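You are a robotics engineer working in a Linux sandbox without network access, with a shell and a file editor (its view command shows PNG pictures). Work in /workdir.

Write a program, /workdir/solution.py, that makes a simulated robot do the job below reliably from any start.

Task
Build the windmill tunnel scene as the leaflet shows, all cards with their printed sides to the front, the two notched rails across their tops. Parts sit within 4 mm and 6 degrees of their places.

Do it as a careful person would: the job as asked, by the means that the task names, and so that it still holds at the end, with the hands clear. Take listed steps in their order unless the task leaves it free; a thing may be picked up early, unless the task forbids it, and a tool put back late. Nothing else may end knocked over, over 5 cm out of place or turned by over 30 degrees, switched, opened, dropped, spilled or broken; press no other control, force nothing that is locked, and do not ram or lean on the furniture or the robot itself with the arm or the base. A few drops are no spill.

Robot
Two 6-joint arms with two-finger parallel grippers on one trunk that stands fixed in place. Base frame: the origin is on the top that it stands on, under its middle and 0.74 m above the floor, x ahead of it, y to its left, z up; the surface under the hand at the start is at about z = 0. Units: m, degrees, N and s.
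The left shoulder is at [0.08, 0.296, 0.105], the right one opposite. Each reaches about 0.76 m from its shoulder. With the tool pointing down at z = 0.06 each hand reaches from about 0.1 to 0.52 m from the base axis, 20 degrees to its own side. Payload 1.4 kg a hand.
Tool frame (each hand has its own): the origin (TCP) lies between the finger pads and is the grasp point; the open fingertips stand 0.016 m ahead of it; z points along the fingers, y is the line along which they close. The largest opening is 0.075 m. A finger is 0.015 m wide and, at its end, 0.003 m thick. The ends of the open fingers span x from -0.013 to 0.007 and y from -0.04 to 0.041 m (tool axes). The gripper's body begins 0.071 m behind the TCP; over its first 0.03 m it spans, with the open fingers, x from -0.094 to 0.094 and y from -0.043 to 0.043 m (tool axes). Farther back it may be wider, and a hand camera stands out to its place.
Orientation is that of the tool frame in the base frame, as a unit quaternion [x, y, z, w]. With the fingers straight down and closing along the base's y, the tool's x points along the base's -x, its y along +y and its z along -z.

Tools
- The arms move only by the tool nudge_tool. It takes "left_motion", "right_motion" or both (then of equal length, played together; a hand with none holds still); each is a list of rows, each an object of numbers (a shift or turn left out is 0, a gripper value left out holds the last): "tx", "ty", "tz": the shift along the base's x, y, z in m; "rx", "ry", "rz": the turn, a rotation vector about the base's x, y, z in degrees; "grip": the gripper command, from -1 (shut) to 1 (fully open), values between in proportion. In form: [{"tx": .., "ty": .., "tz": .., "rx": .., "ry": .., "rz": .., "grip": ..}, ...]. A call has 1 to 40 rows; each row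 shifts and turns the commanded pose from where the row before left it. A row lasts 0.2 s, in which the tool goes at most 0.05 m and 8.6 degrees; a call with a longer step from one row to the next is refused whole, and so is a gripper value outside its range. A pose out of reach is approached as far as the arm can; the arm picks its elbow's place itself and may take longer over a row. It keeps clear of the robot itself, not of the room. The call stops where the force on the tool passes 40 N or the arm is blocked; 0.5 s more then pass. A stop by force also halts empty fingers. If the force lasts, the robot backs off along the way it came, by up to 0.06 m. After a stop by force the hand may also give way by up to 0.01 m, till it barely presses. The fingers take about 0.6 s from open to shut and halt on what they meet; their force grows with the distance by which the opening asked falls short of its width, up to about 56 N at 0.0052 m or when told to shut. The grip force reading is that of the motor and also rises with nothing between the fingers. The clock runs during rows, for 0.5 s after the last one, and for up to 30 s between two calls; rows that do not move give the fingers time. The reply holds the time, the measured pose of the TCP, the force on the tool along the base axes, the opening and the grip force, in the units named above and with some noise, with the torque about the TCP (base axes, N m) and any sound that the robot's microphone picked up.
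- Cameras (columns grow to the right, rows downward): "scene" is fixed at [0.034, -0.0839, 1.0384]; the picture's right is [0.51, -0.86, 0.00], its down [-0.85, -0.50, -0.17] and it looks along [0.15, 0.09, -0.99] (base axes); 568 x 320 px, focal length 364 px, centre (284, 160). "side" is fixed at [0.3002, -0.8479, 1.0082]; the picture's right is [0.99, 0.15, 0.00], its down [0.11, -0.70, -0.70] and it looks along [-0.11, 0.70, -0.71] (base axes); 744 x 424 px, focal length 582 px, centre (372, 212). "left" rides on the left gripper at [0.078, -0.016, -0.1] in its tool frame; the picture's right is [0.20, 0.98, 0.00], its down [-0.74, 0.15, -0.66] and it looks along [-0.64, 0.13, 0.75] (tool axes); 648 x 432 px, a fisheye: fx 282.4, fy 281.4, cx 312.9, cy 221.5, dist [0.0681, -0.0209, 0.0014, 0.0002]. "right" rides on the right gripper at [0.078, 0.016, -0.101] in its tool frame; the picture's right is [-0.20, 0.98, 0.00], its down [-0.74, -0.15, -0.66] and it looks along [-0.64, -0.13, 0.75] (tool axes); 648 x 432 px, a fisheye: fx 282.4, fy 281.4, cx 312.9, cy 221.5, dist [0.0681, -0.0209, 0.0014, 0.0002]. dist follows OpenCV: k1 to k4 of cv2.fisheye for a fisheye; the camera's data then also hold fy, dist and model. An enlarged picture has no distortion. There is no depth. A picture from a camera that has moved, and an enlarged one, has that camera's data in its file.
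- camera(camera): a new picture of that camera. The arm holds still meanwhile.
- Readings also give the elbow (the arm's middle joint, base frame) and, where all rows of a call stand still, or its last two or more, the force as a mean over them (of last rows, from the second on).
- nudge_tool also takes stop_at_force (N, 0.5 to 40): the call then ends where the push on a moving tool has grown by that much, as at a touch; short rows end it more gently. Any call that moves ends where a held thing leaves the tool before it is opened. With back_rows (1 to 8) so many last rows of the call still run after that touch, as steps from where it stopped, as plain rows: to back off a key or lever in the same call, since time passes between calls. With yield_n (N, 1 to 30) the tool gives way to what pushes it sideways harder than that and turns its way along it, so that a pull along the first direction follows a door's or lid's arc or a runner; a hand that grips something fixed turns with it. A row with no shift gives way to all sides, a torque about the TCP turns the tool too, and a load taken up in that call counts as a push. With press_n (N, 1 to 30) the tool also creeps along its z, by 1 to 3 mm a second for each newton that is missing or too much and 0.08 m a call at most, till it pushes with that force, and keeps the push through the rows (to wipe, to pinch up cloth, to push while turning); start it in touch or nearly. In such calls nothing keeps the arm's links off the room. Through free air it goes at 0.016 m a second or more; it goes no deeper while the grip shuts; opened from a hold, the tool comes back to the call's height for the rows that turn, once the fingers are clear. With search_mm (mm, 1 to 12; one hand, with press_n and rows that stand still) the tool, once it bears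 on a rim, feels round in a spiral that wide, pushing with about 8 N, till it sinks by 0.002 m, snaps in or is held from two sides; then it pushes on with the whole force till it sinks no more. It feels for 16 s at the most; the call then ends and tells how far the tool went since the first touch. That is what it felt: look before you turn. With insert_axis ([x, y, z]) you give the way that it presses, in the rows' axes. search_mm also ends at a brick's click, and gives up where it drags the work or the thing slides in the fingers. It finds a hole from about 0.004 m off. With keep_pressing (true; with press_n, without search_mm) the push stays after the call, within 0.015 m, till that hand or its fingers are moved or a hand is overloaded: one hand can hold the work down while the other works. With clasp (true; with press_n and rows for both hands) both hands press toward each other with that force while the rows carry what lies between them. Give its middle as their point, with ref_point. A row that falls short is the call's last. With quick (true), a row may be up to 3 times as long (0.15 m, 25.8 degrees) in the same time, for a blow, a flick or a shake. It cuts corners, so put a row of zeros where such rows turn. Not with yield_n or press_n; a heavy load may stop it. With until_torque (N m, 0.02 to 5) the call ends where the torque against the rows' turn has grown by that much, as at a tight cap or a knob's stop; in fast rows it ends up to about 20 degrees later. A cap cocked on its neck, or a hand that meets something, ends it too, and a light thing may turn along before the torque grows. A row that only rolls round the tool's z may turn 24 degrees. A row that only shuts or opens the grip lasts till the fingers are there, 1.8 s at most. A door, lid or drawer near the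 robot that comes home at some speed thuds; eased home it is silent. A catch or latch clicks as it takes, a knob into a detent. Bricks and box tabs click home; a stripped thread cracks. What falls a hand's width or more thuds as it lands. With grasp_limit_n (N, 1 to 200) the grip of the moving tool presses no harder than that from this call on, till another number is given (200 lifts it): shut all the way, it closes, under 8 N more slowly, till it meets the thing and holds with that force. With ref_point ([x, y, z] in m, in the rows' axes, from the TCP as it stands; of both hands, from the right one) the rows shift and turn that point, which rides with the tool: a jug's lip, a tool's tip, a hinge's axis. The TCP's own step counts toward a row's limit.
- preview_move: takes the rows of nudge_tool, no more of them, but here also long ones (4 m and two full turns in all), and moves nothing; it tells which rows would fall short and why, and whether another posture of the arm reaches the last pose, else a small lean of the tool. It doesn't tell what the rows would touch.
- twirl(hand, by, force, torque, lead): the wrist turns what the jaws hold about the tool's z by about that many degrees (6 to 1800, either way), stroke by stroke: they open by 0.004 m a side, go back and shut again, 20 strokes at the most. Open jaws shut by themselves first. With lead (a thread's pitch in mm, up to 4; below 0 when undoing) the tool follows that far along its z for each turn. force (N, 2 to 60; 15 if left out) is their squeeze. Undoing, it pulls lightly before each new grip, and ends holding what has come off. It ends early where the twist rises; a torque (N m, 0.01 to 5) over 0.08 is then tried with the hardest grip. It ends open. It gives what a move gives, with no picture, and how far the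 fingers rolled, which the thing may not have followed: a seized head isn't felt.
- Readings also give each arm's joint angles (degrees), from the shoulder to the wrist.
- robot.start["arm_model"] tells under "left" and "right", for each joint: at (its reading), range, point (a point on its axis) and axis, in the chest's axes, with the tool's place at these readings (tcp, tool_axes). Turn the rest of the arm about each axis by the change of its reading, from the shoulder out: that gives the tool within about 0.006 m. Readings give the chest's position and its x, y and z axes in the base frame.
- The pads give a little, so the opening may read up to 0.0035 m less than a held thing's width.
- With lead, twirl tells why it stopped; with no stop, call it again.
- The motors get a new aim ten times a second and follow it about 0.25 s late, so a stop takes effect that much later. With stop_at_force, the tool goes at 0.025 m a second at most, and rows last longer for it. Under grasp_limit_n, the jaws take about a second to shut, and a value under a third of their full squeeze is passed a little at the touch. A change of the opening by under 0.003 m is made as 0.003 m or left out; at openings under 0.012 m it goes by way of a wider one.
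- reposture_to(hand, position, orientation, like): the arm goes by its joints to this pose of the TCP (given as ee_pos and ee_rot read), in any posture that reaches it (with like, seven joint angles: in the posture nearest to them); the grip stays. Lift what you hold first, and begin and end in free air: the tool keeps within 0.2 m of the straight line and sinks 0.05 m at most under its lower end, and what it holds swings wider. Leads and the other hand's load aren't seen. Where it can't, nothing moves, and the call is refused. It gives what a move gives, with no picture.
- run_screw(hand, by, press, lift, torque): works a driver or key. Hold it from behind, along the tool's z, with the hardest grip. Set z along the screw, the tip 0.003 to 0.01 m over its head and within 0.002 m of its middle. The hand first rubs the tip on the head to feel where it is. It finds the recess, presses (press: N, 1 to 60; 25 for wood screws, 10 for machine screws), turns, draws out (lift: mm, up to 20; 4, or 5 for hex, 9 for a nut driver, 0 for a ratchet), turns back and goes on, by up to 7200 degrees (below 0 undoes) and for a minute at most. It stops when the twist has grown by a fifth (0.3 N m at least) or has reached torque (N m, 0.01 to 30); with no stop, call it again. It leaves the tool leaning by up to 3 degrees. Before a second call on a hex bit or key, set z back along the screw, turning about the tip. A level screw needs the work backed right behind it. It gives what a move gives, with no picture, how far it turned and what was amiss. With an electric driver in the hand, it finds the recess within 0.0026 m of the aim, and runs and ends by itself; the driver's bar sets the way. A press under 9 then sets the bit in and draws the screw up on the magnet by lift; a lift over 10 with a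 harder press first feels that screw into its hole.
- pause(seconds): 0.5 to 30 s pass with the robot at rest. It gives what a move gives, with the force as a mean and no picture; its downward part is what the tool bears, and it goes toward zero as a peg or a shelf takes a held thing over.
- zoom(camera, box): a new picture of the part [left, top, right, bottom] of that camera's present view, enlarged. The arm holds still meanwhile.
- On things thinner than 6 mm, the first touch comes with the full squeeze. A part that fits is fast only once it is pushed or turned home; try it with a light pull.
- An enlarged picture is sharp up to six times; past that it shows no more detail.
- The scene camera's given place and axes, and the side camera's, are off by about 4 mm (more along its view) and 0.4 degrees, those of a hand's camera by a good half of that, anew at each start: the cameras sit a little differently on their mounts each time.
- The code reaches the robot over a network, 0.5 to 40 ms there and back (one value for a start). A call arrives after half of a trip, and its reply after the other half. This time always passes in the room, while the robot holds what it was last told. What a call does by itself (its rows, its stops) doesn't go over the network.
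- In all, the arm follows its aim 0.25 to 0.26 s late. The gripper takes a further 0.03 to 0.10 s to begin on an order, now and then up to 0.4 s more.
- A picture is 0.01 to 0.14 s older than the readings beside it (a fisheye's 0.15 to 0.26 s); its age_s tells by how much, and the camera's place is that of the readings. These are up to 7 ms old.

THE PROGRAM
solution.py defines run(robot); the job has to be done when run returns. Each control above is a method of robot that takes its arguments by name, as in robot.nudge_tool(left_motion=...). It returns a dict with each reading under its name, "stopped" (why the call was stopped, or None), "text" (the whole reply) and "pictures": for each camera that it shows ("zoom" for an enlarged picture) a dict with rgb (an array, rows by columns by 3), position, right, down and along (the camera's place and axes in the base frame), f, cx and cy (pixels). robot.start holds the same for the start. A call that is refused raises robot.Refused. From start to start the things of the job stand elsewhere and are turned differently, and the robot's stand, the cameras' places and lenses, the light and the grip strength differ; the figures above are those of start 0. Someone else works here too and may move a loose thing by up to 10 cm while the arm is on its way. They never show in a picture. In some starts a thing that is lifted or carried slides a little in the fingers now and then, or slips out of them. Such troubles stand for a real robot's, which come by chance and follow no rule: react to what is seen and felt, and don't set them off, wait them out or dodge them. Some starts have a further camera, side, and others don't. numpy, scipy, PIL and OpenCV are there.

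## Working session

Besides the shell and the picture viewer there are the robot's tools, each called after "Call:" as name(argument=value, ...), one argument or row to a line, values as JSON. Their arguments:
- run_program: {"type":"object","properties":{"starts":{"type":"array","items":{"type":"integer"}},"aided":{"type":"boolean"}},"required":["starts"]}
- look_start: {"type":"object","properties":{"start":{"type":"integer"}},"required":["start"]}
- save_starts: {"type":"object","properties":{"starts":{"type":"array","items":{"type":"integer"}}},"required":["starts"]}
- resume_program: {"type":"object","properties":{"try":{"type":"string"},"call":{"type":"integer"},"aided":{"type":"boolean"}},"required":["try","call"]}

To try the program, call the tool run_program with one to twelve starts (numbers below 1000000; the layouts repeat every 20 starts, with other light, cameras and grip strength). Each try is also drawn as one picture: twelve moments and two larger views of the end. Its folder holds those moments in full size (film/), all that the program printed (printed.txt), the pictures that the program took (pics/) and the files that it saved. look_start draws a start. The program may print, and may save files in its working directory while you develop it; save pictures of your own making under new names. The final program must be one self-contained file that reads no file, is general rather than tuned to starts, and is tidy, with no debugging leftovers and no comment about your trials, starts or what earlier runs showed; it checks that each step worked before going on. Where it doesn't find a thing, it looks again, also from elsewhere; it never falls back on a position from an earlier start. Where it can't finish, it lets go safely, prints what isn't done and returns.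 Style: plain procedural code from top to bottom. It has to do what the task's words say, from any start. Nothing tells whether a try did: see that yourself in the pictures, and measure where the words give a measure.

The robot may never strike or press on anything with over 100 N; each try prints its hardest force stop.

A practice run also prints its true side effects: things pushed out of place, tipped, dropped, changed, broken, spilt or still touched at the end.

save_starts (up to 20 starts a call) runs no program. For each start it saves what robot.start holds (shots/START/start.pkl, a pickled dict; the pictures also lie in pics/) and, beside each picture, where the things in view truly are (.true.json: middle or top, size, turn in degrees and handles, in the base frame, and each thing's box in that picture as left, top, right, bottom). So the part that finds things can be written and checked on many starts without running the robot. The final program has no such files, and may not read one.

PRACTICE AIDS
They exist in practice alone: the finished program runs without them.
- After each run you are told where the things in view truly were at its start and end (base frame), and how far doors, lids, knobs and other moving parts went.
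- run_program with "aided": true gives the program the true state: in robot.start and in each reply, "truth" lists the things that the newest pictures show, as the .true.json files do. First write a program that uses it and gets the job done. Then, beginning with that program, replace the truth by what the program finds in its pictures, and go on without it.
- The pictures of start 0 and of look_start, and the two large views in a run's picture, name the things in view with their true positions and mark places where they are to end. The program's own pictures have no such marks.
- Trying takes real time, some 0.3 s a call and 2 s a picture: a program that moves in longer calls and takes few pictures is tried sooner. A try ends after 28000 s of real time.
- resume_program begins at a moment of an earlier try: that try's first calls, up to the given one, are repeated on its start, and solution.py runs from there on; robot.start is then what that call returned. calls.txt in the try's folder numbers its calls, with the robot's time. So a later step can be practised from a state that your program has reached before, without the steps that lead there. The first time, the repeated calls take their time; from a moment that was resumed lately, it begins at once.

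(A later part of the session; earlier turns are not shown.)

Call:
run_program(
  starts=[127,108,81,61],
)

```text
start 127: the program ran to its end; ended at 1355 s after 1045 calls; force stops 0; side effects: none; picture: runs/029_start127/film.png
truly, at the start (base frame, m): slotted base middle [0.331, 0.051, 0.012], turned 83.0 degrees; cream arch card middle [0.418, 0.245, 0.063], turned -94.0 degrees; pink tulip card middle [0.369, -0.177, 0.063], turned -112.0 degrees; yellow fence card middle [0.346, 0.25, 0.063], turned -94.0 degrees; green tree card middle [0.403, -0.19, 0.063], turned -112.0 degrees; red windmill card middle [0.336, -0.163, 0.063], turned -112.0 degrees; blue sky card middle [0.382, 0.247, 0.063], turned -94.0 degrees; white title card middle [0.301, -0.149, 0.023], turned -112.0 degrees; battery tea light middle [0.154, 0.115, 0.018], turned 16.0 degrees; notched top rail middle [0.195, 0.232, 0.012], turned -13.0 degrees; notched top rail middle [0.28, 0.223, 0.012], turned 16.0 degrees; card rack middle [0.384, 0.247, 0.01], turned -94.0 degrees; spacing stick middle [0.31, -0.34, 0.007], turned 0.0 degrees; spacing stick middle [0.31, -0.395, 0.007], turned 0.0 degrees; card rack middle [0.351, -0.169, 0.01], turned -112.0 degrees; letter t block middle [0.39, -0.467, 0.012], turned -90.0 degrees
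truly, at the end (base frame, m): slotted base middle [0.331, 0.051, 0.012], turned 83.0 degrees; cream arch card middle [0.397, 0.042, 0.066], turned 83.0 degrees; pink tulip card middle [0.375, 0.045, 0.066], turned 83.0 degrees; yellow fence card middle [0.353, 0.047, 0.066], turned 83.0 degrees; green tree card middle [0.331, 0.05, 0.066], turned 83.0 degrees; red windmill card middle [0.31, 0.053, 0.066], turned 83.0 degrees; blue sky card middle [0.288, 0.055, 0.066], turned 83.0 degrees; white title card middle [0.425, 0.039, 0.026], turned 83.0 degrees; battery tea light middle [0.251, 0.061, 0.033], turned -71.0 degrees; notched top rail middle [0.337, 0.004, 0.121], turned 83.0 degrees; notched top rail middle [0.348, 0.093, 0.121], turned 83.0 degrees; thumb nut middle [0.177, -0.53, 0.006], turned 90.0 degrees; brad tin middle [0.255, 0.605, 0.008], turned -80.0 degrees; red clamp bar middle [0.188, -0.68, 0.005], turned -90.0 degrees; letter e block middle [0.24, -0.535, 0.012], turned -90.0 degrees; fern stamp middle [0.255, 0.69, 0.009], turned -96.0 degrees
The scene is built.

start 108: the program ran to its end; ended at 930 s after 690 calls; force stops 0; side effects: none; picture: runs/029_start108/film.png
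truly, at the start (base frame, m): slotted base middle [0.375, 0.133, 0.012], turned -82.0 degrees; cream arch card middle [0.434, 0.342, 0.063], turned -87.0 degrees; pink tulip card middle [0.361, -0.093, 0.063], turned -95.0 degrees; yellow fence card middle [0.362, 0.339, 0.063], turned -87.0 degrees; green tree card middle [0.397, -0.096, 0.063], turned -95.0 degrees; red windmill card middle [0.325, -0.09, 0.063], turned -95.0 degrees; blue sky card middle [0.398, 0.341, 0.063], turned -87.0 degrees; white title card middle [0.288, -0.087, 0.023], turned -95.0 degrees; battery tea light middle [0.164, 0.092, 0.018], turned 151.0 degrees; notched top rail middle [0.211, 0.276, 0.012], turned 7.0 degrees; notched top rail middle [0.294, 0.319, 0.012], turned 13.0 degrees; spacing stick middle [0.36, -0.295, 0.007], turned 0.0 degrees; spacing stick middle [0.36, -0.24, 0.007], turned 0.0 degrees; letter d block middle [0.365, -0.367, 0.012], turned -90.0 degrees; letter t block middle [0.44, -0.367, 0.012], turned -90.0 degrees; card rack middle [0.4, 0.341, 0.01], turned -87.0 degrees
truly, at the end (base frame, m): slotted base middle [0.375, 0.133, 0.012], turned -82.0 degrees; cream arch card middle [0.31, 0.123, 0.066], turned -82.0 degrees; pink tulip card middle [0.332, 0.126, 0.066], turned -82.0 degrees; yellow fence card middle [0.353, 0.13, 0.066], turned -82.0 degrees; green tree card middle [0.375, 0.133, 0.066], turned -82.0 degrees; red windmill card middle [0.397, 0.136, 0.066], turned -82.0 degrees; blue sky card middle [0.419, 0.139, 0.066], turned -81.0 degrees; white title card middle [0.281, 0.119, 0.026], turned -82.0 degrees; battery tea light middle [0.456, 0.145, 0.033], turned 40.0 degrees; notched top rail middle [0.371, 0.086, 0.121],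 turned 98.0 degrees; notched top rail middle [0.357, 0.176, 0.121], turned 98.0 degrees; red clamp bar middle [0.238, -0.58, 0.005], turned -90.0 degrees; thumb nut middle [0.227, -0.43, 0.006], turned 90.0 degrees; brad tin middle [0.305, 0.705, 0.008], turned -80.0 degrees; letter e block middle [0.29, -0.435, 0.012], turned -90.0 degrees; letter n block middle [0.29, -0.367, 0.012], turned -90.0 degrees
The scene is built.

start 81: the program ran to its end; ended at 932 s after 686 calls; force stops 0; side effects: none; picture: runs/029_start81/film.png
truly, at the start (base frame, m): slotted base middle [0.325, 0.128, 0.012], turned -94.0 degrees; cream arch card middle [0.416, 0.345, 0.063], turned -107.0 degrees; pink tulip card middle [0.395, -0.088, 0.063], turned -101.0 degrees; yellow fence card middle [0.347, 0.366, 0.063], turned -107.0 degrees; green tree card middle [0.43, -0.095, 0.063], turned -101.0 degrees; red windmill card middle [0.359, -0.081, 0.063], turned -101.0 degrees; blue sky card middle [0.381, 0.356, 0.063], turned -107.0 degrees; white title card middle [0.322, -0.074, 0.023], turned -101.0 degrees; battery tea light middle [0.086, 0.083, 0.018], turned -95.0 degrees; notched top rail middle [0.165, 0.32, 0.012], turned -16.0 degrees; notched top rail middle [0.262, 0.303, 0.012], turned 172.0 degrees; letter t block middle [0.39, -0.367, 0.012], turned -90.0 degrees; spacing stick middle [0.31, -0.295, 0.007], turned 0.0 degrees; spacing stick middle [0.31, -0.24, 0.007], turned 0.0 degrees; letter d block middle [0.315, -0.367, 0.012], turned -90.0 degrees; letter a block middle [0.39, -0.435, 0.012], turned -90.0 degrees
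truly, at the end (base frame, m): slotted base middle [0.325, 0.128, 0.012], turned -94.0 degrees; cream arch card middle [0.259, 0.132, 0.066], turned -94.0 degrees; pink tulip card middle [0.281, 0.13, 0.066], turned -94.0 degrees; yellow fence card middle [0.303, 0.13, 0.066], turned -94.0 degrees; green tree card middle [0.325, 0.128, 0.066], turned -94.0 degrees; red windmill card middle [0.347, 0.127, 0.066], turned -94.0 degrees; blue sky card middle [0.369, 0.125, 0.066], turned -94.0 degrees; white title card middle [0.23, 0.134, 0.026], turned -94.0 degrees; battery tea light middle [0.406, 0.123, 0.033], turned 161.0 degrees; notched top rail middle [0.312, 0.084, 0.121], turned -94.0 degrees; notched top rail middle [0.317, 0.173, 0.121], turned -93.0 degrees; red clamp bar middle [0.188, -0.58, 0.005], turned -90.0 degrees; thumb nut middle [0.177, -0.43, 0.006], turned 90.0 degrees; letter e block middle [0.24, -0.435, 0.012], turned -90.0 degrees; brad tin middle [0.255, 0.705, 0.008], turned -80.0 degrees; letter n block middle [0.24, -0.367, 0.012], turned -90.0 degrees
The scene is built.

start 61: the program ran to its end; ended at 941 s after 718 calls; force stops 0; side effects: none; picture: runs/029_start61/film.png
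truly, at the start (base frame, m): slotted base middle [0.325, 0.128, 0.012], turned -94.0 degrees; cream arch card middle [0.416, 0.345, 0.063], turned -107.0 degrees; pink tulip card middle [0.395, -0.088, 0.063], turned -101.0 degrees; yellow fence card middle [0.347, 0.366, 0.063], turned -107.0 degrees; green tree card middle [0.43, -0.095, 0.063], turned -101.0 degrees; red windmill card middle [0.359, -0.081, 0.063], turned -101.0 degrees; blue sky card middle [0.381, 0.356, 0.063], turned -107.0 degrees; white title card middle [0.322, -0.074, 0.023], turned -101.0 degrees; battery tea light middle [0.086, 0.083, 0.018], turned -95.0 degrees; notched top rail middle [0.165, 0.32, 0.012], turned -16.0 degrees; notched top rail middle [0.262, 0.303, 0.012], turned 172.0 degrees; letter t block middle [0.39, -0.367, 0.012], turned -90.0 degrees; spacing stick middle [0.31, -0.295, 0.007], turned 0.0 degrees; spacing stick middle [0.31, -0.24, 0.007], turned 0.0 degrees; letter d block middle [0.315, -0.367, 0.012], turned -90.0 degrees; letter a block middle [0.39, -0.435, 0.012], turned -90.0 degrees
truly, at the end (base frame, m): slotted base middle [0.325, 0.128, 0.012], turned -94.0 degrees; cream arch card middle [0.259, 0.132, 0.066], turned -94.0 degrees; pink tulip card middle [0.281, 0.131, 0.066], turned -94.0 degrees; yellow fence card middle [0.303, 0.13, 0.066], turned -94.0 degrees; green tree card middle [0.325, 0.128, 0.066], turned -94.0 degrees; red windmill card middle [0.347, 0.127, 0.066], turned -94.0 degrees; blue sky card middle [0.369, 0.125, 0.066], turned -94.0 degrees; white title card middle [0.23, 0.134, 0.026], turned -93.0 degrees; battery tea light middle [0.405, 0.122, 0.033], turned 161.0 degrees; notched top rail middle [0.311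, 0.084, 0.121], turned -94.0 degrees; notched top rail middle [0.317, 0.174, 0.121], turned -94.0 degrees; red clamp bar middle [0.188, -0.58, 0.005], turned -90.0 degrees; thumb nut middle [0.177, -0.43, 0.006], turned 90.0 degrees; letter e block middle [0.24, -0.435, 0.012], turned -90.0 degrees; brad tin middle [0.255, 0.705, 0.008], turned -80.0 degrees; letter n block middle [0.24, -0.367, 0.012], turned -90.0 degrees
The scene is built.
```

```bash
cd /workdir; cat dev/meas.py
```

```text
import sys, numpy as np
# each line: start; base x y yaw; cream pink yellow green red blue title light rail rail as x y (mm)
X = [-66, -44, -22, 0, 22, 44, -95, 82, -11, -11]
for line in sys.stdin:
    v = np.array(line.split(), float); s, b, yaw, p = v[0], v[1:3], np.radians(v[3] + 90), v[4:].reshape(-1, 2)
    l = (p - b) @ np.array([[np.cos(yaw), -np.sin(yaw)], [np.sin(yaw), np.cos(yaw)]])
    want = np.c_[X, [0] * 8 + list(45 * np.sign(l[8:, 1]))]
    print(int(s), np.linalg.norm(l - want, axis=1).round(1))
```

Call:
run_program(
  starts=[147,128,141,145,131,139,123,124,126,129,130,137],
)

```text
start 147: the program ran to its end; ended at 1402 s after 1090 calls; force stops 0; side effects: none; picture: runs/030_start147/film.png
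truly, at the start (base frame, m): slotted base middle [0.331, 0.051, 0.012], turned 83.0 degrees; cream arch card middle [0.423, 0.245, 0.063], turned -94.0 degrees; pink tulip card middle [0.369, -0.177, 0.063], turned -112.0 degrees; yellow fence card middle [0.348, 0.25, 0.063], turned -94.0 degrees; green tree card middle [0.403, -0.19, 0.063], turned -112.0 degrees; red windmill card middle [0.336, -0.163, 0.063], turned -112.0 degrees; blue sky card middle [0.382, 0.247, 0.063], turned -94.0 degrees; white title card middle [0.301, -0.149, 0.023], turned -112.0 degrees; battery tea light middle [0.154, 0.115, 0.018], turned 16.0 degrees; notched top rail middle [0.195, 0.232, 0.012], turned -13.0 degrees; notched top rail middle [0.28, 0.223, 0.012], turned 16.0 degrees; card rack middle [0.384, 0.247, 0.01], turned -94.0 degrees; spacing stick middle [0.31, -0.34, 0.007], turned 0.0 degrees; spacing stick middle [0.31, -0.395, 0.007], turned 0.0 degrees; card rack middle [0.351, -0.169, 0.01], turned -112.0 degrees; letter t block middle [0.39, -0.467, 0.012], turned -90.0 degrees
truly, at the end (base frame, m): slotted base middle [0.331, 0.051, 0.012], turned 83.0 degrees; cream arch card middle [0.397, 0.042, 0.066], turned 83.0 degrees; pink tulip card middle [0.375, 0.045, 0.066], turned 83.0 degrees; yellow fence card middle [0.353, 0.047, 0.066], turned 83.0 degrees; green tree card middle [0.331, 0.05, 0.066], turned 83.0 degrees; red windmill card middle [0.31, 0.053, 0.066], turned 83.0 degrees; blue sky card middle [0.288, 0.055, 0.066], turned 83.0 degrees; white title card middle [0.425, 0.04, 0.026], turned 83.0 degrees; battery tea light middle [0.251, 0.061, 0.033], turned -70.0 degrees; notched top rail middle [0.337, 0.004, 0.121], turned 83.0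 degrees; notched top rail middle [0.348, 0.093, 0.121], turned 83.0 degrees; thumb nut middle [0.177, -0.53, 0.006], turned 90.0 degrees; brad tin middle [0.255, 0.605, 0.008], turned -80.0 degrees; red clamp bar middle [0.188, -0.68, 0.005], turned -90.0 degrees; letter e block middle [0.24, -0.535, 0.012], turned -90.0 degrees; fern stamp middle [0.255, 0.69, 0.009], turned -96.0 degrees
truly, parts that move: teal mailer right inner wall turns from 90 (shut) to 0 (open) degrees: -0 at the start, -0 to -0 on the way, -0 at the end
The scene is built.

start 128: the program ran to its end; ended at 1056 s after 728 calls; force stops 0; side effects: none; picture: runs/030_start128/film.png
truly, at the start (base frame, m): slotted base middle [0.375, 0.133, 0.012], turned -82.0 degrees; cream arch card middle [0.434, 0.342, 0.063], turned -87.0 degrees; pink tulip card middle [0.361, -0.093, 0.063], turned -95.0 degrees; yellow fence card middle [0.362, 0.339, 0.063], turned -87.0 degrees; green tree card middle [0.397, -0.096, 0.063], turned -95.0 degrees; red windmill card middle [0.325, -0.09, 0.063], turned -95.0 degrees; blue sky card middle [0.398, 0.341, 0.063], turned -87.0 degrees; white title card middle [0.288, -0.087, 0.023], turned -95.0 degrees; battery tea light middle [0.164, 0.092, 0.018], turned 151.0 degrees; notched top rail middle [0.211, 0.276, 0.012], turned 7.0 degrees; notched top rail middle [0.294, 0.319, 0.012], turned 13.0 degrees; spacing stick middle [0.36, -0.295, 0.007], turned 0.0 degrees; spacing stick middle [0.36, -0.24, 0.007], turned 0.0 degrees; letter d block middle [0.365, -0.367, 0.012], turned -90.0 degrees; letter t block middle [0.44, -0.367, 0.012], turned -90.0 degrees; card rack middle [0.4, 0.341, 0.01], turned -87.0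 degrees
truly, at the end (base frame, m): slotted base middle [0.375, 0.133, 0.012], turned -82.0 degrees; cream arch card middle [0.31, 0.122, 0.066], turned -82.0 degrees; pink tulip card middle [0.332, 0.126, 0.066], turned -81.0 degrees; yellow fence card middle [0.353, 0.129, 0.066], turned -82.0 degrees; green tree card middle [0.375, 0.132, 0.066], turned -81.0 degrees; red windmill card middle [0.397, 0.136, 0.066], turned -82.0 degrees; blue sky card middle [0.419, 0.139, 0.066], turned -82.0 degrees; white title card middle [0.281, 0.118, 0.026], turned -82.0 degrees; battery tea light middle [0.456, 0.145, 0.033], turned 118.0 degrees; notched top rail middle [0.371, 0.086, 0.121], turned 98.0 degrees; notched top rail middle [0.358, 0.175, 0.121], turned 98.0 degrees; red clamp bar middle [0.238, -0.58, 0.005], turned -90.0 degrees; thumb nut middle [0.227, -0.43, 0.006], turned 90.0 degrees; brad tin middle [0.305, 0.705, 0.008], turned -80.0 degrees; letter e block middle [0.29, -0.435, 0.012], turned -90.0 degrees; letter n block middle [0.29, -0.367, 0.012], turned -90.0 degrees
The scene is built.

start 141: the simulator could not run this start; take another

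start 145: the program ran to its end; ended at 928 s after 704 calls; force stops 0; side effects: none; picture: runs/030_start145/film.png
truly, at the start (base frame, m): slotted base middle [0.31, 0.044, 0.012], turned -80.0 degrees; cream arch card middle [0.42, 0.244, 0.063], turned -91.0 degrees; pink tulip card middle [0.335, -0.151, 0.063], turned -84.0 degrees; yellow fence card middle [0.344, 0.245, 0.063], turned -91.0 degrees; green tree card middle [0.371, -0.148, 0.063], turned -84.0 degrees; red windmill card middle [0.299, -0.155, 0.063], turned -84.0 degrees; blue sky card middle [0.38, 0.244, 0.063], turned -91.0 degrees; white title card middle [0.262, -0.158, 0.023], turned -84.0 degrees; battery tea light middle [0.102, -0.01, 0.018], turned -165.0 degrees; notched top rail middle [0.185, 0.259, 0.012], turned 7.0 degrees; notched top rail middle [0.236, 0.221, 0.012], turned -5.0 degrees; card rack middle [0.382, 0.244, 0.01], turned -91.0 degrees; spacing stick middle [0.31, -0.34, 0.007], turned 0.0 degrees; spacing stick middle [0.31, -0.395, 0.007], turned 0.0 degrees; card rack middle [0.316, -0.153, 0.01], turned -84.0 degrees; letter t block middle [0.39, -0.467, 0.012], turned -90.0 degrees
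truly, at the end (base frame, m): slotted base middle [0.31, 0.044, 0.012], turned -80.0 degrees; cream arch card middle [0.245, 0.033, 0.066], turned -80.0 degrees; pink tulip card middle [0.267, 0.037, 0.066], turned -80.0 degrees; yellow fence card middle [0.288, 0.04, 0.066], turned -80.0 degrees; green tree card middle [0.31, 0.044, 0.066], turned -80.0 degrees; red windmill card middle [0.332, 0.048, 0.066], turned -80.0 degrees; blue sky card middle [0.353, 0.051, 0.066], turned -80.0 degrees; white title card middle [0.216, 0.028, 0.026], turned -80.0 degrees; battery tea light middle [0.39, 0.059, 0.033], turned 4.0 degrees; notched top rail middle [0.306, -0.002, 0.121], turned -81.0 degrees; notched top rail middle [0.292, 0.087, 0.121], turned 100.0 degrees; thumb nut middle [0.177, -0.53, 0.006], turned 90.0 degrees; letter e block middle [0.24, -0.535, 0.012], turned -90.0 degrees; red clamp bar middle [0.188, -0.68, 0.005], turned -90.0 degrees; letter n block middle [0.24, -0.467, 0.012], turned -90.0 degrees; brad tin middle [0.255, 0.605, 0.008], turned -80.0 degrees
The scene is built.

start 131: the program ran to its end; ended at 952 s after 707 calls; force stops 0; side effects: none; picture: runs/030_start131/film.png
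truly, at the start (base frame, m): slotted base middle [0.339, 0.054, 0.012], turned -93.0 degrees; cream arch card middle [0.405, 0.238, 0.063], turned -97.0 degrees; pink tulip card middle [0.3, -0.197, 0.063], turned -86.0 degrees; yellow fence card middle [0.338, 0.247, 0.063], turned -97.0 degrees; green tree card middle [0.336, -0.194, 0.063], turned -86.0 degrees; red windmill card middle [0.264, -0.199, 0.063], turned -86.0 degrees; blue sky card middle [0.369, 0.243, 0.063], turned -97.0 degrees; white title card middle [0.227, -0.201, 0.023], turned -86.0 degrees; battery tea light middle [0.166, -0.203, 0.018], turned 153.0 degrees; notched top rail middle [0.114, 0.166, 0.012], turned -1.0 degrees; notched top rail middle [0.158, 0.219, 0.012], turned -10.0 degrees; card rack middle [0.371, 0.243, 0.01], turned -97.0 degrees; spacing stick middle [0.31, -0.34, 0.007], turned 0.0 degrees; spacing stick middle [0.31, -0.395, 0.007], turned 0.0 degrees; card rack middle [0.281, -0.198, 0.01], turned -86.0 degrees; letter t block middle [0.39, -0.467, 0.012], turned -90.0 degrees
truly, at the end (base frame, m): slotted base middle [0.339, 0.054, 0.012], turned -93.0 degrees; cream arch card middle [0.274, 0.056, 0.066], turned -93.0 degrees; pink tulip card middle [0.296, 0.055, 0.066], turned -93.0 degrees; yellow fence card middle [0.318, 0.054, 0.066], turned -93.0 degrees; green tree card middle [0.339, 0.053, 0.066], turned -93.0 degrees; red windmill card middle [0.361, 0.052, 0.066], turned -93.0 degrees; blue sky card middle [0.383, 0.051, 0.066], turned -93.0 degrees; white title card middle [0.245, 0.058, 0.026], turned -93.0 degrees; battery tea light middle [0.421, 0.049, 0.033], turned -169.0 degrees; notched top rail middle [0.331, 0.098, 0.121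], turned -93.0 degrees; notched top rail middle [0.326, 0.008, 0.121], turned -93.0 degrees; thumb nut middle [0.177, -0.53, 0.006], turned 90.0 degrees; brad tin middle [0.255, 0.605, 0.008], turned -80.0 degrees; red clamp bar middle [0.188, -0.68, 0.005], turned -90.0 degrees; letter e block middle [0.24, -0.535, 0.012], turned -90.0 degrees; fern stamp middle [0.255, 0.69, 0.009], turned -96.0 degrees
truly, parts that move: teal mailer right inner wall turns from 90 (shut) to 0 (open) degrees: -0 at the start, -0 to -0 on the way, -0 at the end
The scene is built.

start 139: the program ran to its end; ended at 930 s after 679 calls; force stops 0; side effects: none; picture: runs/030_start139/film.png
truly, at the start (base frame, m): slotted base middle [0.338, 0.151, 0.012], turned -96.0 degrees; cream arch card middle [0.407, 0.335, 0.063], turned -104.0 degrees; pink tulip card middle [0.384, -0.048, 0.063], turned -104.0 degrees; yellow fence card middle [0.342, 0.351, 0.063], turned -104.0 degrees; green tree card middle [0.419, -0.057, 0.063], turned -104.0 degrees; red windmill card middle [0.349, -0.039, 0.063], turned -104.0 degrees; blue sky card middle [0.372, 0.344, 0.063], turned -104.0 degrees; white title card middle [0.312, -0.03, 0.023], turned -104.0 degrees; battery tea light middle [0.153, -0.022, 0.018], turned -109.0 degrees; notched top rail middle [0.173, 0.25, 0.012], turned -169.0 degrees; notched top rail middle [0.249, 0.323, 0.012], turned 24.0 degrees; letter t block middle [0.39, -0.367, 0.012], turned -90.0 degrees; spacing stick middle [0.31, -0.295, 0.007], turned 0.0 degrees; spacing stick middle [0.31, -0.24, 0.007], turned 0.0 degrees; letter d block middle [0.315, -0.367, 0.012], turned -90.0 degrees; letter a block middle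 [0.39, -0.435, 0.012], turned -90.0 degrees
truly, at the end (base frame, m): slotted base middle [0.338, 0.151, 0.012], turned -96.0 degrees; cream arch card middle [0.273, 0.158, 0.066], turned -96.0 degrees; pink tulip card middle [0.295, 0.155, 0.066], turned -96.0 degrees; yellow fence card middle [0.317, 0.153, 0.066], turned -96.0 degrees; green tree card middle [0.338, 0.15, 0.066], turned -96.0 degrees; red windmill card middle [0.36, 0.148, 0.066], turned -96.0 degrees; blue sky card middle [0.382, 0.145, 0.066], turned -96.0 degrees; white title card middle [0.244, 0.162, 0.026], turned -96.0 degrees; battery tea light middle [0.42, 0.142, 0.033], turned -96.0 degrees; notched top rail middle [0.323, 0.107, 0.121], turned -97.0 degrees; notched top rail middle [0.333, 0.196, 0.121], turned 84.0 degrees; red clamp bar middle [0.188, -0.58, 0.005], turned -90.0 degrees; thumb nut middle [0.177, -0.43, 0.006], turned 90.0 degrees; letter e block middle [0.24, -0.435, 0.012], turned -90.0 degrees; brad tin middle [0.255, 0.705, 0.008], turned -80.0 degrees; letter n block middle [0.24, -0.367, 0.012], turned -90.0 degrees
The scene is built.

start 123: the program ran to its end; ended at 925 s after 675 calls; force stops 0; side effects: none; picture: runs/030_start123/film.png
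truly, at the start (base frame, m): slotted base middle [0.221, 0.113, 0.012], turned -87.0 degrees; cream arch card middle [0.45, 0.279, 0.063], turned -96.0 degrees; pink tulip card middle [0.41, -0.121, 0.063], turned -100.0 degrees; yellow fence card middle [0.379, 0.286, 0.063], turned -96.0 degrees; green tree card middle [0.446, -0.127, 0.063], turned -100.0 degrees; red windmill card middle [0.375, -0.115, 0.063], turned -100.0 degrees; blue sky card middle [0.414, 0.283, 0.063], turned -96.0 degrees; white title card middle [0.337, -0.108, 0.023], turned -100.0 degrees; battery tea light middle [0.204, -0.025, 0.018], turned -104.0 degrees; notched top rail middle [0.186, 0.285, 0.012], turned -8.0 degrees; notched top rail middle [0.274, 0.294, 0.012], turned 9.0 degrees; spacing stick middle [0.36, -0.29, 0.007], turned 0.0 degrees; card rack middle [0.416, 0.283, 0.01], turned -96.0 degrees; spacing stick middle [0.36, -0.345, 0.007], turned 0.0 degrees; letter d block middle [0.365, -0.417, 0.012], turned -90.0 degrees; letter t block middle [0.44, -0.417, 0.012], turned -90.0 degrees
truly, at the end (base frame, m): slotted base middle [0.221, 0.113, 0.012], turned -87.0 degrees; cream arch card middle [0.155, 0.109, 0.066], turned -87.0 degrees; pink tulip card middle [0.177, 0.11, 0.066], turned -87.0 degrees; yellow fence card middle [0.199, 0.112, 0.066], turned -87.0 degrees; green tree card middle [0.221, 0.113, 0.066], turned -87.0 degrees; red windmill card middle [0.243, 0.114, 0.066], turned -87.0 degrees; blue sky card middle [0.265, 0.115, 0.066], turned -87.0 degrees; white title card middle [0.126, 0.107, 0.026], turned -87.0 degrees; battery tea light middle [0.303, 0.117, 0.033], turned 118.0 degrees; notched top rail middle [0.213, 0.067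, 0.121], turned 93.0 degrees; notched top rail middle [0.208, 0.157, 0.121], turned 93.0 degrees; red clamp bar middle [0.238, -0.63, 0.005], turned -90.0 degrees; thumb nut middle [0.227, -0.48, 0.006], turned 90.0 degrees; brad tin middle [0.305, 0.655, 0.008], turned -80.0 degrees; letter e block middle [0.29, -0.485, 0.012], turned -90.0 degrees; fern stamp middle [0.305, 0.74, 0.009], turned -96.0 degrees
The scene is built.

start 124: the program ran to its end; ended at 1380 s after 719 calls; force stops 0; side effects: none; picture: runs/030_start124/film.png
truly, at the start (base frame, m): slotted base middle [0.321, 0.136, 0.012], turned -83.0 degrees; cream arch card middle [0.434, 0.36, 0.063], turned -93.0 degrees; pink tulip card middle [0.361, -0.087, 0.063], turned -86.0 degrees; yellow fence card middle [0.363, 0.364, 0.063], turned -93.0 degrees; green tree card middle [0.397, -0.084, 0.063], turned -86.0 degrees; red windmill card middle [0.325, -0.09, 0.063], turned -86.0 degrees; blue sky card middle [0.399, 0.362, 0.063], turned -93.0 degrees; white title card middle [0.288, -0.092, 0.023], turned -86.0 degrees; battery tea light middle [0.133, 0.023, 0.018], turned 49.0 degrees; notched top rail middle [0.145, 0.288, 0.012], turned -17.0 degrees; notched top rail middle [0.24, 0.323, 0.012], turned 35.0 degrees; spacing stick middle [0.36, -0.295, 0.007], turned 0.0 degrees; spacing stick middle [0.36, -0.24, 0.007], turned 0.0 degrees; letter d block middle [0.365, -0.367, 0.012], turned -90.0 degrees; letter t block middle [0.44, -0.367, 0.012], turned -90.0 degrees; letter n block middle [0.29, -0.367, 0.012], turned -90.0 degrees
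truly, at the end (base frame, m): slotted base middle [0.321, 0.136, 0.012], turned -83.0 degrees; cream arch card middle [0.256, 0.128, 0.066], turned -83.0 degrees; pink tulip card middle [0.277, 0.131, 0.066], turned -83.0 degrees; yellow fence card middle [0.299, 0.134, 0.066], turned -83.0 degrees; green tree card middle [0.321, 0.136, 0.066], turned -83.0 degrees; red windmill card middle [0.343, 0.139, 0.066], turned -83.0 degrees; blue sky card middle [0.365, 0.142, 0.066], turned -83.0 degrees; white title card middle [0.288, -0.092, 0.023], turned -85.0 degrees; battery tea light middle [0.401, 0.146, 0.033], turned -144.0 degrees; notched top rail middle [0.134, 0.293, 0.006], turned 138.0 degrees; notched top rail middle [0.24, 0.323, 0.012], turned 35.0 degrees; red clamp bar middle [0.238, -0.58, 0.005], turned -90.0 degrees; brad tin middle [0.305, 0.705, 0.008], turned -80.0 degrees; letter e block middle [0.29, -0.435, 0.012], turned -90.0 degrees; fern stamp middle [0.305, 0.79, 0.009], turned -96.0 degrees; letter n block middle [0.29, -0.367, 0.012], turned -90.0 degrees
Setback: the rail 1 has slipped out of the hand
Setback: the rail 1 can't be found
Setback: the rail 1 can't be found
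Setback: the rail 1 can't be found
Setback: the rail 1 can't be found
Setback: the rail 1 can't be found
Setback: the rail 1 can't be found
Stopped: too many setbacks
Not in place: rail 1, rail 2, title

start 126: the program ran to its end; ended at 880 s after 666 calls; force stops 0; side effects: none; picture: runs/030_start126/film.png
truly, at the start (base frame, m): slotted base middle [0.281, 0.136, 0.012], turned -90.0 degrees; cream arch card middle [0.38, 0.351, 0.063], turned -80.0 degrees; pink tulip card middle [0.319, -0.073, 0.063], turned -117.0 degrees; yellow fence card middle [0.309, 0.339, 0.063], turned -80.0 degrees; green tree card middle [0.351, -0.089, 0.063], turned -117.0 degrees; red windmill card middle [0.287, -0.057, 0.063], turned -117.0 degrees; blue sky card middle [0.345, 0.345, 0.063], turned -80.0 degrees; white title card middle [0.253, -0.04, 0.023], turned -117.0 degrees; battery tea light middle [0.09, 0.066, 0.018], turned -139.0 degrees; notched top rail middle [0.169, 0.305, 0.012], turned 9.0 degrees; notched top rail middle [0.228, 0.317, 0.012], turned 3.0 degrees; letter t block middle [0.39, -0.367, 0.012], turned -90.0 degrees; card rack middle [0.346, 0.345, 0.01], turned -80.0 degrees; spacing stick middle [0.31, -0.295, 0.007], turned 0.0 degrees; spacing stick middle [0.31, -0.24, 0.007], turned 0.0 degrees; letter d block middle [0.315, -0.367, 0.012], turned -90.0 degrees
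truly, at the end (base frame, m): slotted base middle [0.281, 0.136, 0.012], turned -90.0 degrees; cream arch card middle [0.215, 0.136, 0.066], turned -90.0 degrees; pink tulip card middle [0.237, 0.136, 0.066], turned -90.0 degrees; yellow fence card middle [0.259, 0.136, 0.066], turned -90.0 degrees; green tree card middle [0.281, 0.135, 0.066], turned -90.0 degrees; red windmill card middle [0.303, 0.136, 0.066], turned -90.0 degrees; blue sky card middle [0.325, 0.136, 0.066], turned -90.0 degrees; white title card middle [0.186, 0.136, 0.026], turned -90.0 degrees; battery tea light middle [0.362, 0.135, 0.033], turned -39.0 degrees; notched top rail middle [0.27, 0.091, 0.121], turned -90.0 degrees; notched top rail middle [0.27, 0.181, 0.121], turned 89.0 degrees; red clamp bar middle [0.188, -0.58, 0.005], turned -90.0 degrees; brad tin middle [0.255, 0.705, 0.008], turned -80.0 degrees; type chase middle [0.325, -0.58, 0.013], turned -90.0 degrees; letter n block middle [0.24, -0.367, 0.012], turned -90.0 degrees; leaf block middle [0.315, -0.435, 0.012], turned -90.0 degrees
The scene is built.

start 129: the program ran to its end; ended at 1050 s after 838 calls; force stops 0; side effects: none; picture: runs/030_start129/film.png
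truly, at the start (base frame, m): slotted base middle [0.346, 0.104, 0.012], turned -85.0 degrees; cream arch card middle [0.438, 0.314, 0.063], turned -90.0 degrees; pink tulip card middle [0.42, -0.151, 0.063], turned -104.0 degrees; yellow fence card middle [0.366, 0.314, 0.063], turned -90.0 degrees; green tree card middle [0.455, -0.16, 0.063], turned -104.0 degrees; red windmill card middle [0.385, -0.143, 0.063], turned -104.0 degrees; blue sky card middle [0.402, 0.314, 0.063], turned -90.0 degrees; white title card middle [0.349, -0.134, 0.023], turned -104.0 degrees; battery tea light middle [0.275, -0.078, 0.018], turned -104.0 degrees; notched top rail middle [0.18, 0.263, 0.012], turned -26.0 degrees; notched top rail middle [0.263, 0.307, 0.012], turned 2.0 degrees; spacing stick middle [0.36, -0.29, 0.007], turned 0.0 degrees; spacing stick middle [0.36, -0.345, 0.007], turned 0.0 degrees; card rack middle [0.404, 0.314, 0.01], turned -90.0 degrees; letter d block middle [0.365, -0.417, 0.012], turned -90.0 degrees; letter t block middle [0.44, -0.417, 0.012], turned -90.0 degrees
truly, at the end (base frame, m): slotted base middle [0.346, 0.104, 0.012], turned -85.0 degrees; cream arch card middle [0.28, 0.099, 0.066], turned -85.0 degrees; pink tulip card middle [0.302, 0.1, 0.066], turned -85.0 degrees; yellow fence card middle [0.324, 0.102, 0.066], turned -85.0 degrees; green tree card middle [0.346, 0.104, 0.066], turned -85.0 degrees; red windmill card middle [0.368, 0.106, 0.066], turned -85.0 degrees; blue sky card middle [0.39, 0.107, 0.066], turned -85.0 degrees; white title card middle [0.252, 0.097, 0.026], turned -85.0 degrees; battery tea light middle [0.427, 0.111, 0.033], turned 138.0 degrees; notched top rail middle [0.339, 0.058, 0.121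], turned -86.0 degrees; notched top rail middle [0.331, 0.148, 0.121], turned 94.0 degrees; red clamp bar middle [0.238, -0.63, 0.005], turned -90.0 degrees; thumb nut middle [0.227, -0.48, 0.006], turned 90.0 degrees; letter e block middle [0.29, -0.485, 0.012], turned -90.0 degrees; brad tin middle [0.305, 0.655, 0.008], turned -80.0 degrees; letter n block middle [0.29, -0.417, 0.012], turned -90.0 degrees
Setback: the light isn't all the way home
Setback: the light isn't all the way home
The scene is built.

start 130: the program ran to its end; ended at 1012 s after 748 calls; force stops 0; side effects: none; picture: runs/030_start130/film.png
truly, at the start (base frame, m): slotted base middle [0.389, 0.079, 0.012], turned -87.0 degrees; cream arch card middle [0.483, 0.263, 0.063], turned -89.0 degrees; pink tulip card middle [0.374, -0.117, 0.063], turned -72.0 degrees; yellow fence card middle [0.412, 0.262, 0.063], turned -89.0 degrees; green tree card middle [0.408, -0.105, 0.063], turned -72.0 degrees; red windmill card middle [0.34, -0.128, 0.063], turned -72.0 degrees; blue sky card middle [0.448, 0.263, 0.063], turned -89.0 degrees; white title card middle [0.304, -0.139, 0.023], turned -72.0 degrees; battery tea light middle [0.143, 0.001, 0.018], turned -44.0 degrees; notched top rail middle [0.227, 0.219, 0.012], turned -9.0 degrees; notched top rail middle [0.333, 0.256, 0.012], turned 22.0 degrees; spacing stick middle [0.36, -0.29, 0.007], turned 0.0 degrees; spacing stick middle [0.36, -0.345, 0.007], turned 0.0 degrees; card rack middle [0.449, 0.263, 0.01], turned -89.0 degrees; letter d block middle [0.365, -0.417, 0.012], turned -90.0 degrees; letter t block middle [0.44, -0.417, 0.012], turned -90.0 degrees
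truly, at the end (base frame, m): slotted base middle [0.389, 0.08, 0.012], turned -87.0 degrees; cream arch card middle [0.323, 0.076, 0.066], turned -87.0 degrees; pink tulip card middle [0.345, 0.077, 0.066], turned -87.0 degrees; yellow fence card middle [0.367, 0.078, 0.066], turned -87.0 degrees; green tree card middle [0.389, 0.079, 0.066], turned -87.0 degrees; red windmill card middle [0.411, 0.08, 0.066], turned -87.0 degrees; blue sky card middle [0.433, 0.081, 0.066], turned -87.0 degrees; white title card middle [0.294, 0.075, 0.026], turned -87.0 degrees; battery tea light middle [0.47, 0.084, 0.033], turned -82.0 degrees; notched top rail middle [0.381, 0.033, 0.121], turned 93.0 degrees; notched top rail middle [0.376, 0.123, 0.121], turned 93.0 degrees; red clamp bar middle [0.238, -0.63, 0.005], turned -90.0 degrees; thumb nut middle [0.227, -0.48, 0.006], turned 90.0 degrees; brad tin middle [0.305, 0.655, 0.008], turned -80.0 degrees; letter e block middle [0.29, -0.485, 0.012], turned -90.0 degrees; fern stamp middle [0.305, 0.74, 0.009], turned -96.0 degrees
Setback: the rail 1 isn't all the way home
The scene is built.

start 137: the program ran to its end; ended at 1261 s after 927 calls; force stops 0; side effects: none; picture: runs/030_start137/film.png
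truly, at the start (base frame, m): slotted base middle [0.405, 0.097, 0.012], turned 94.0 degrees; cream arch card middle [0.492, 0.288, 0.063], turned -97.0 degrees; pink tulip card middle [0.384, -0.095, 0.063], turned -61.0 degrees; yellow fence card middle [0.42, 0.296, 0.063], turned -97.0 degrees; green tree card middle [0.415, -0.078, 0.063], turned -61.0 degrees; red windmill card middle [0.353, -0.113, 0.063], turned -61.0 degrees; blue sky card middle [0.456, 0.292, 0.063], turned -97.0 degrees; white title card middle [0.32, -0.131, 0.023], turned -61.0 degrees; battery tea light middle [0.171, 0.101, 0.018], turned 24.0 degrees; notched top rail middle [0.239, 0.213, 0.012], turned -20.0 degrees; notched top rail middle [0.352, 0.287, 0.012], turned -18.0 degrees; spacing stick middle [0.36, -0.29, 0.007], turned 0.0 degrees; spacing stick middle [0.36, -0.345, 0.007], turned 0.0 degrees; card rack middle [0.458, 0.292, 0.01], turned -97.0 degrees; letter d block middle [0.365, -0.417, 0.012], turned -90.0 degrees; letter t block middle [0.44, -0.417, 0.012], turned -90.0 degrees
truly, at the end (base frame, m): slotted base middle [0.405, 0.097, 0.012], turned 94.0 degrees; cream arch card middle [0.472, 0.101, 0.066], turned 94.0 degrees; pink tulip card middle [0.45, 0.099, 0.066], turned 94.0 degrees; yellow fence card middle [0.428, 0.098, 0.066], turned 94.0 degrees; green tree card middle [0.406, 0.096, 0.066], turned 94.0 degrees; red windmill card middle [0.384, 0.095, 0.066], turned 94.0 degrees; blue sky card middle [0.362, 0.093, 0.066], turned 94.0 degrees; white title card middle [0.5, 0.103, 0.026], turned 94.0 degrees; battery tea light middle [0.325, 0.092, 0.033], turned -32.0 degrees; notched top rail middle [0.42, 0.052, 0.121], turned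 94.0 degrees; notched top rail middle [0.414, 0.141, 0.121], turned -86.0 degrees; red clamp bar middle [0.238, -0.63, 0.005], turned -90.0 degrees; thumb nut middle [0.227, -0.48, 0.006], turned 90.0 degrees; letter e block middle [0.29, -0.485, 0.012], turned -90.0 degrees; brad tin middle [0.305, 0.655, 0.008], turned -80.0 degrees; letter n block middle [0.29, -0.417, 0.012], turned -90.0 degrees
The scene is built.
```

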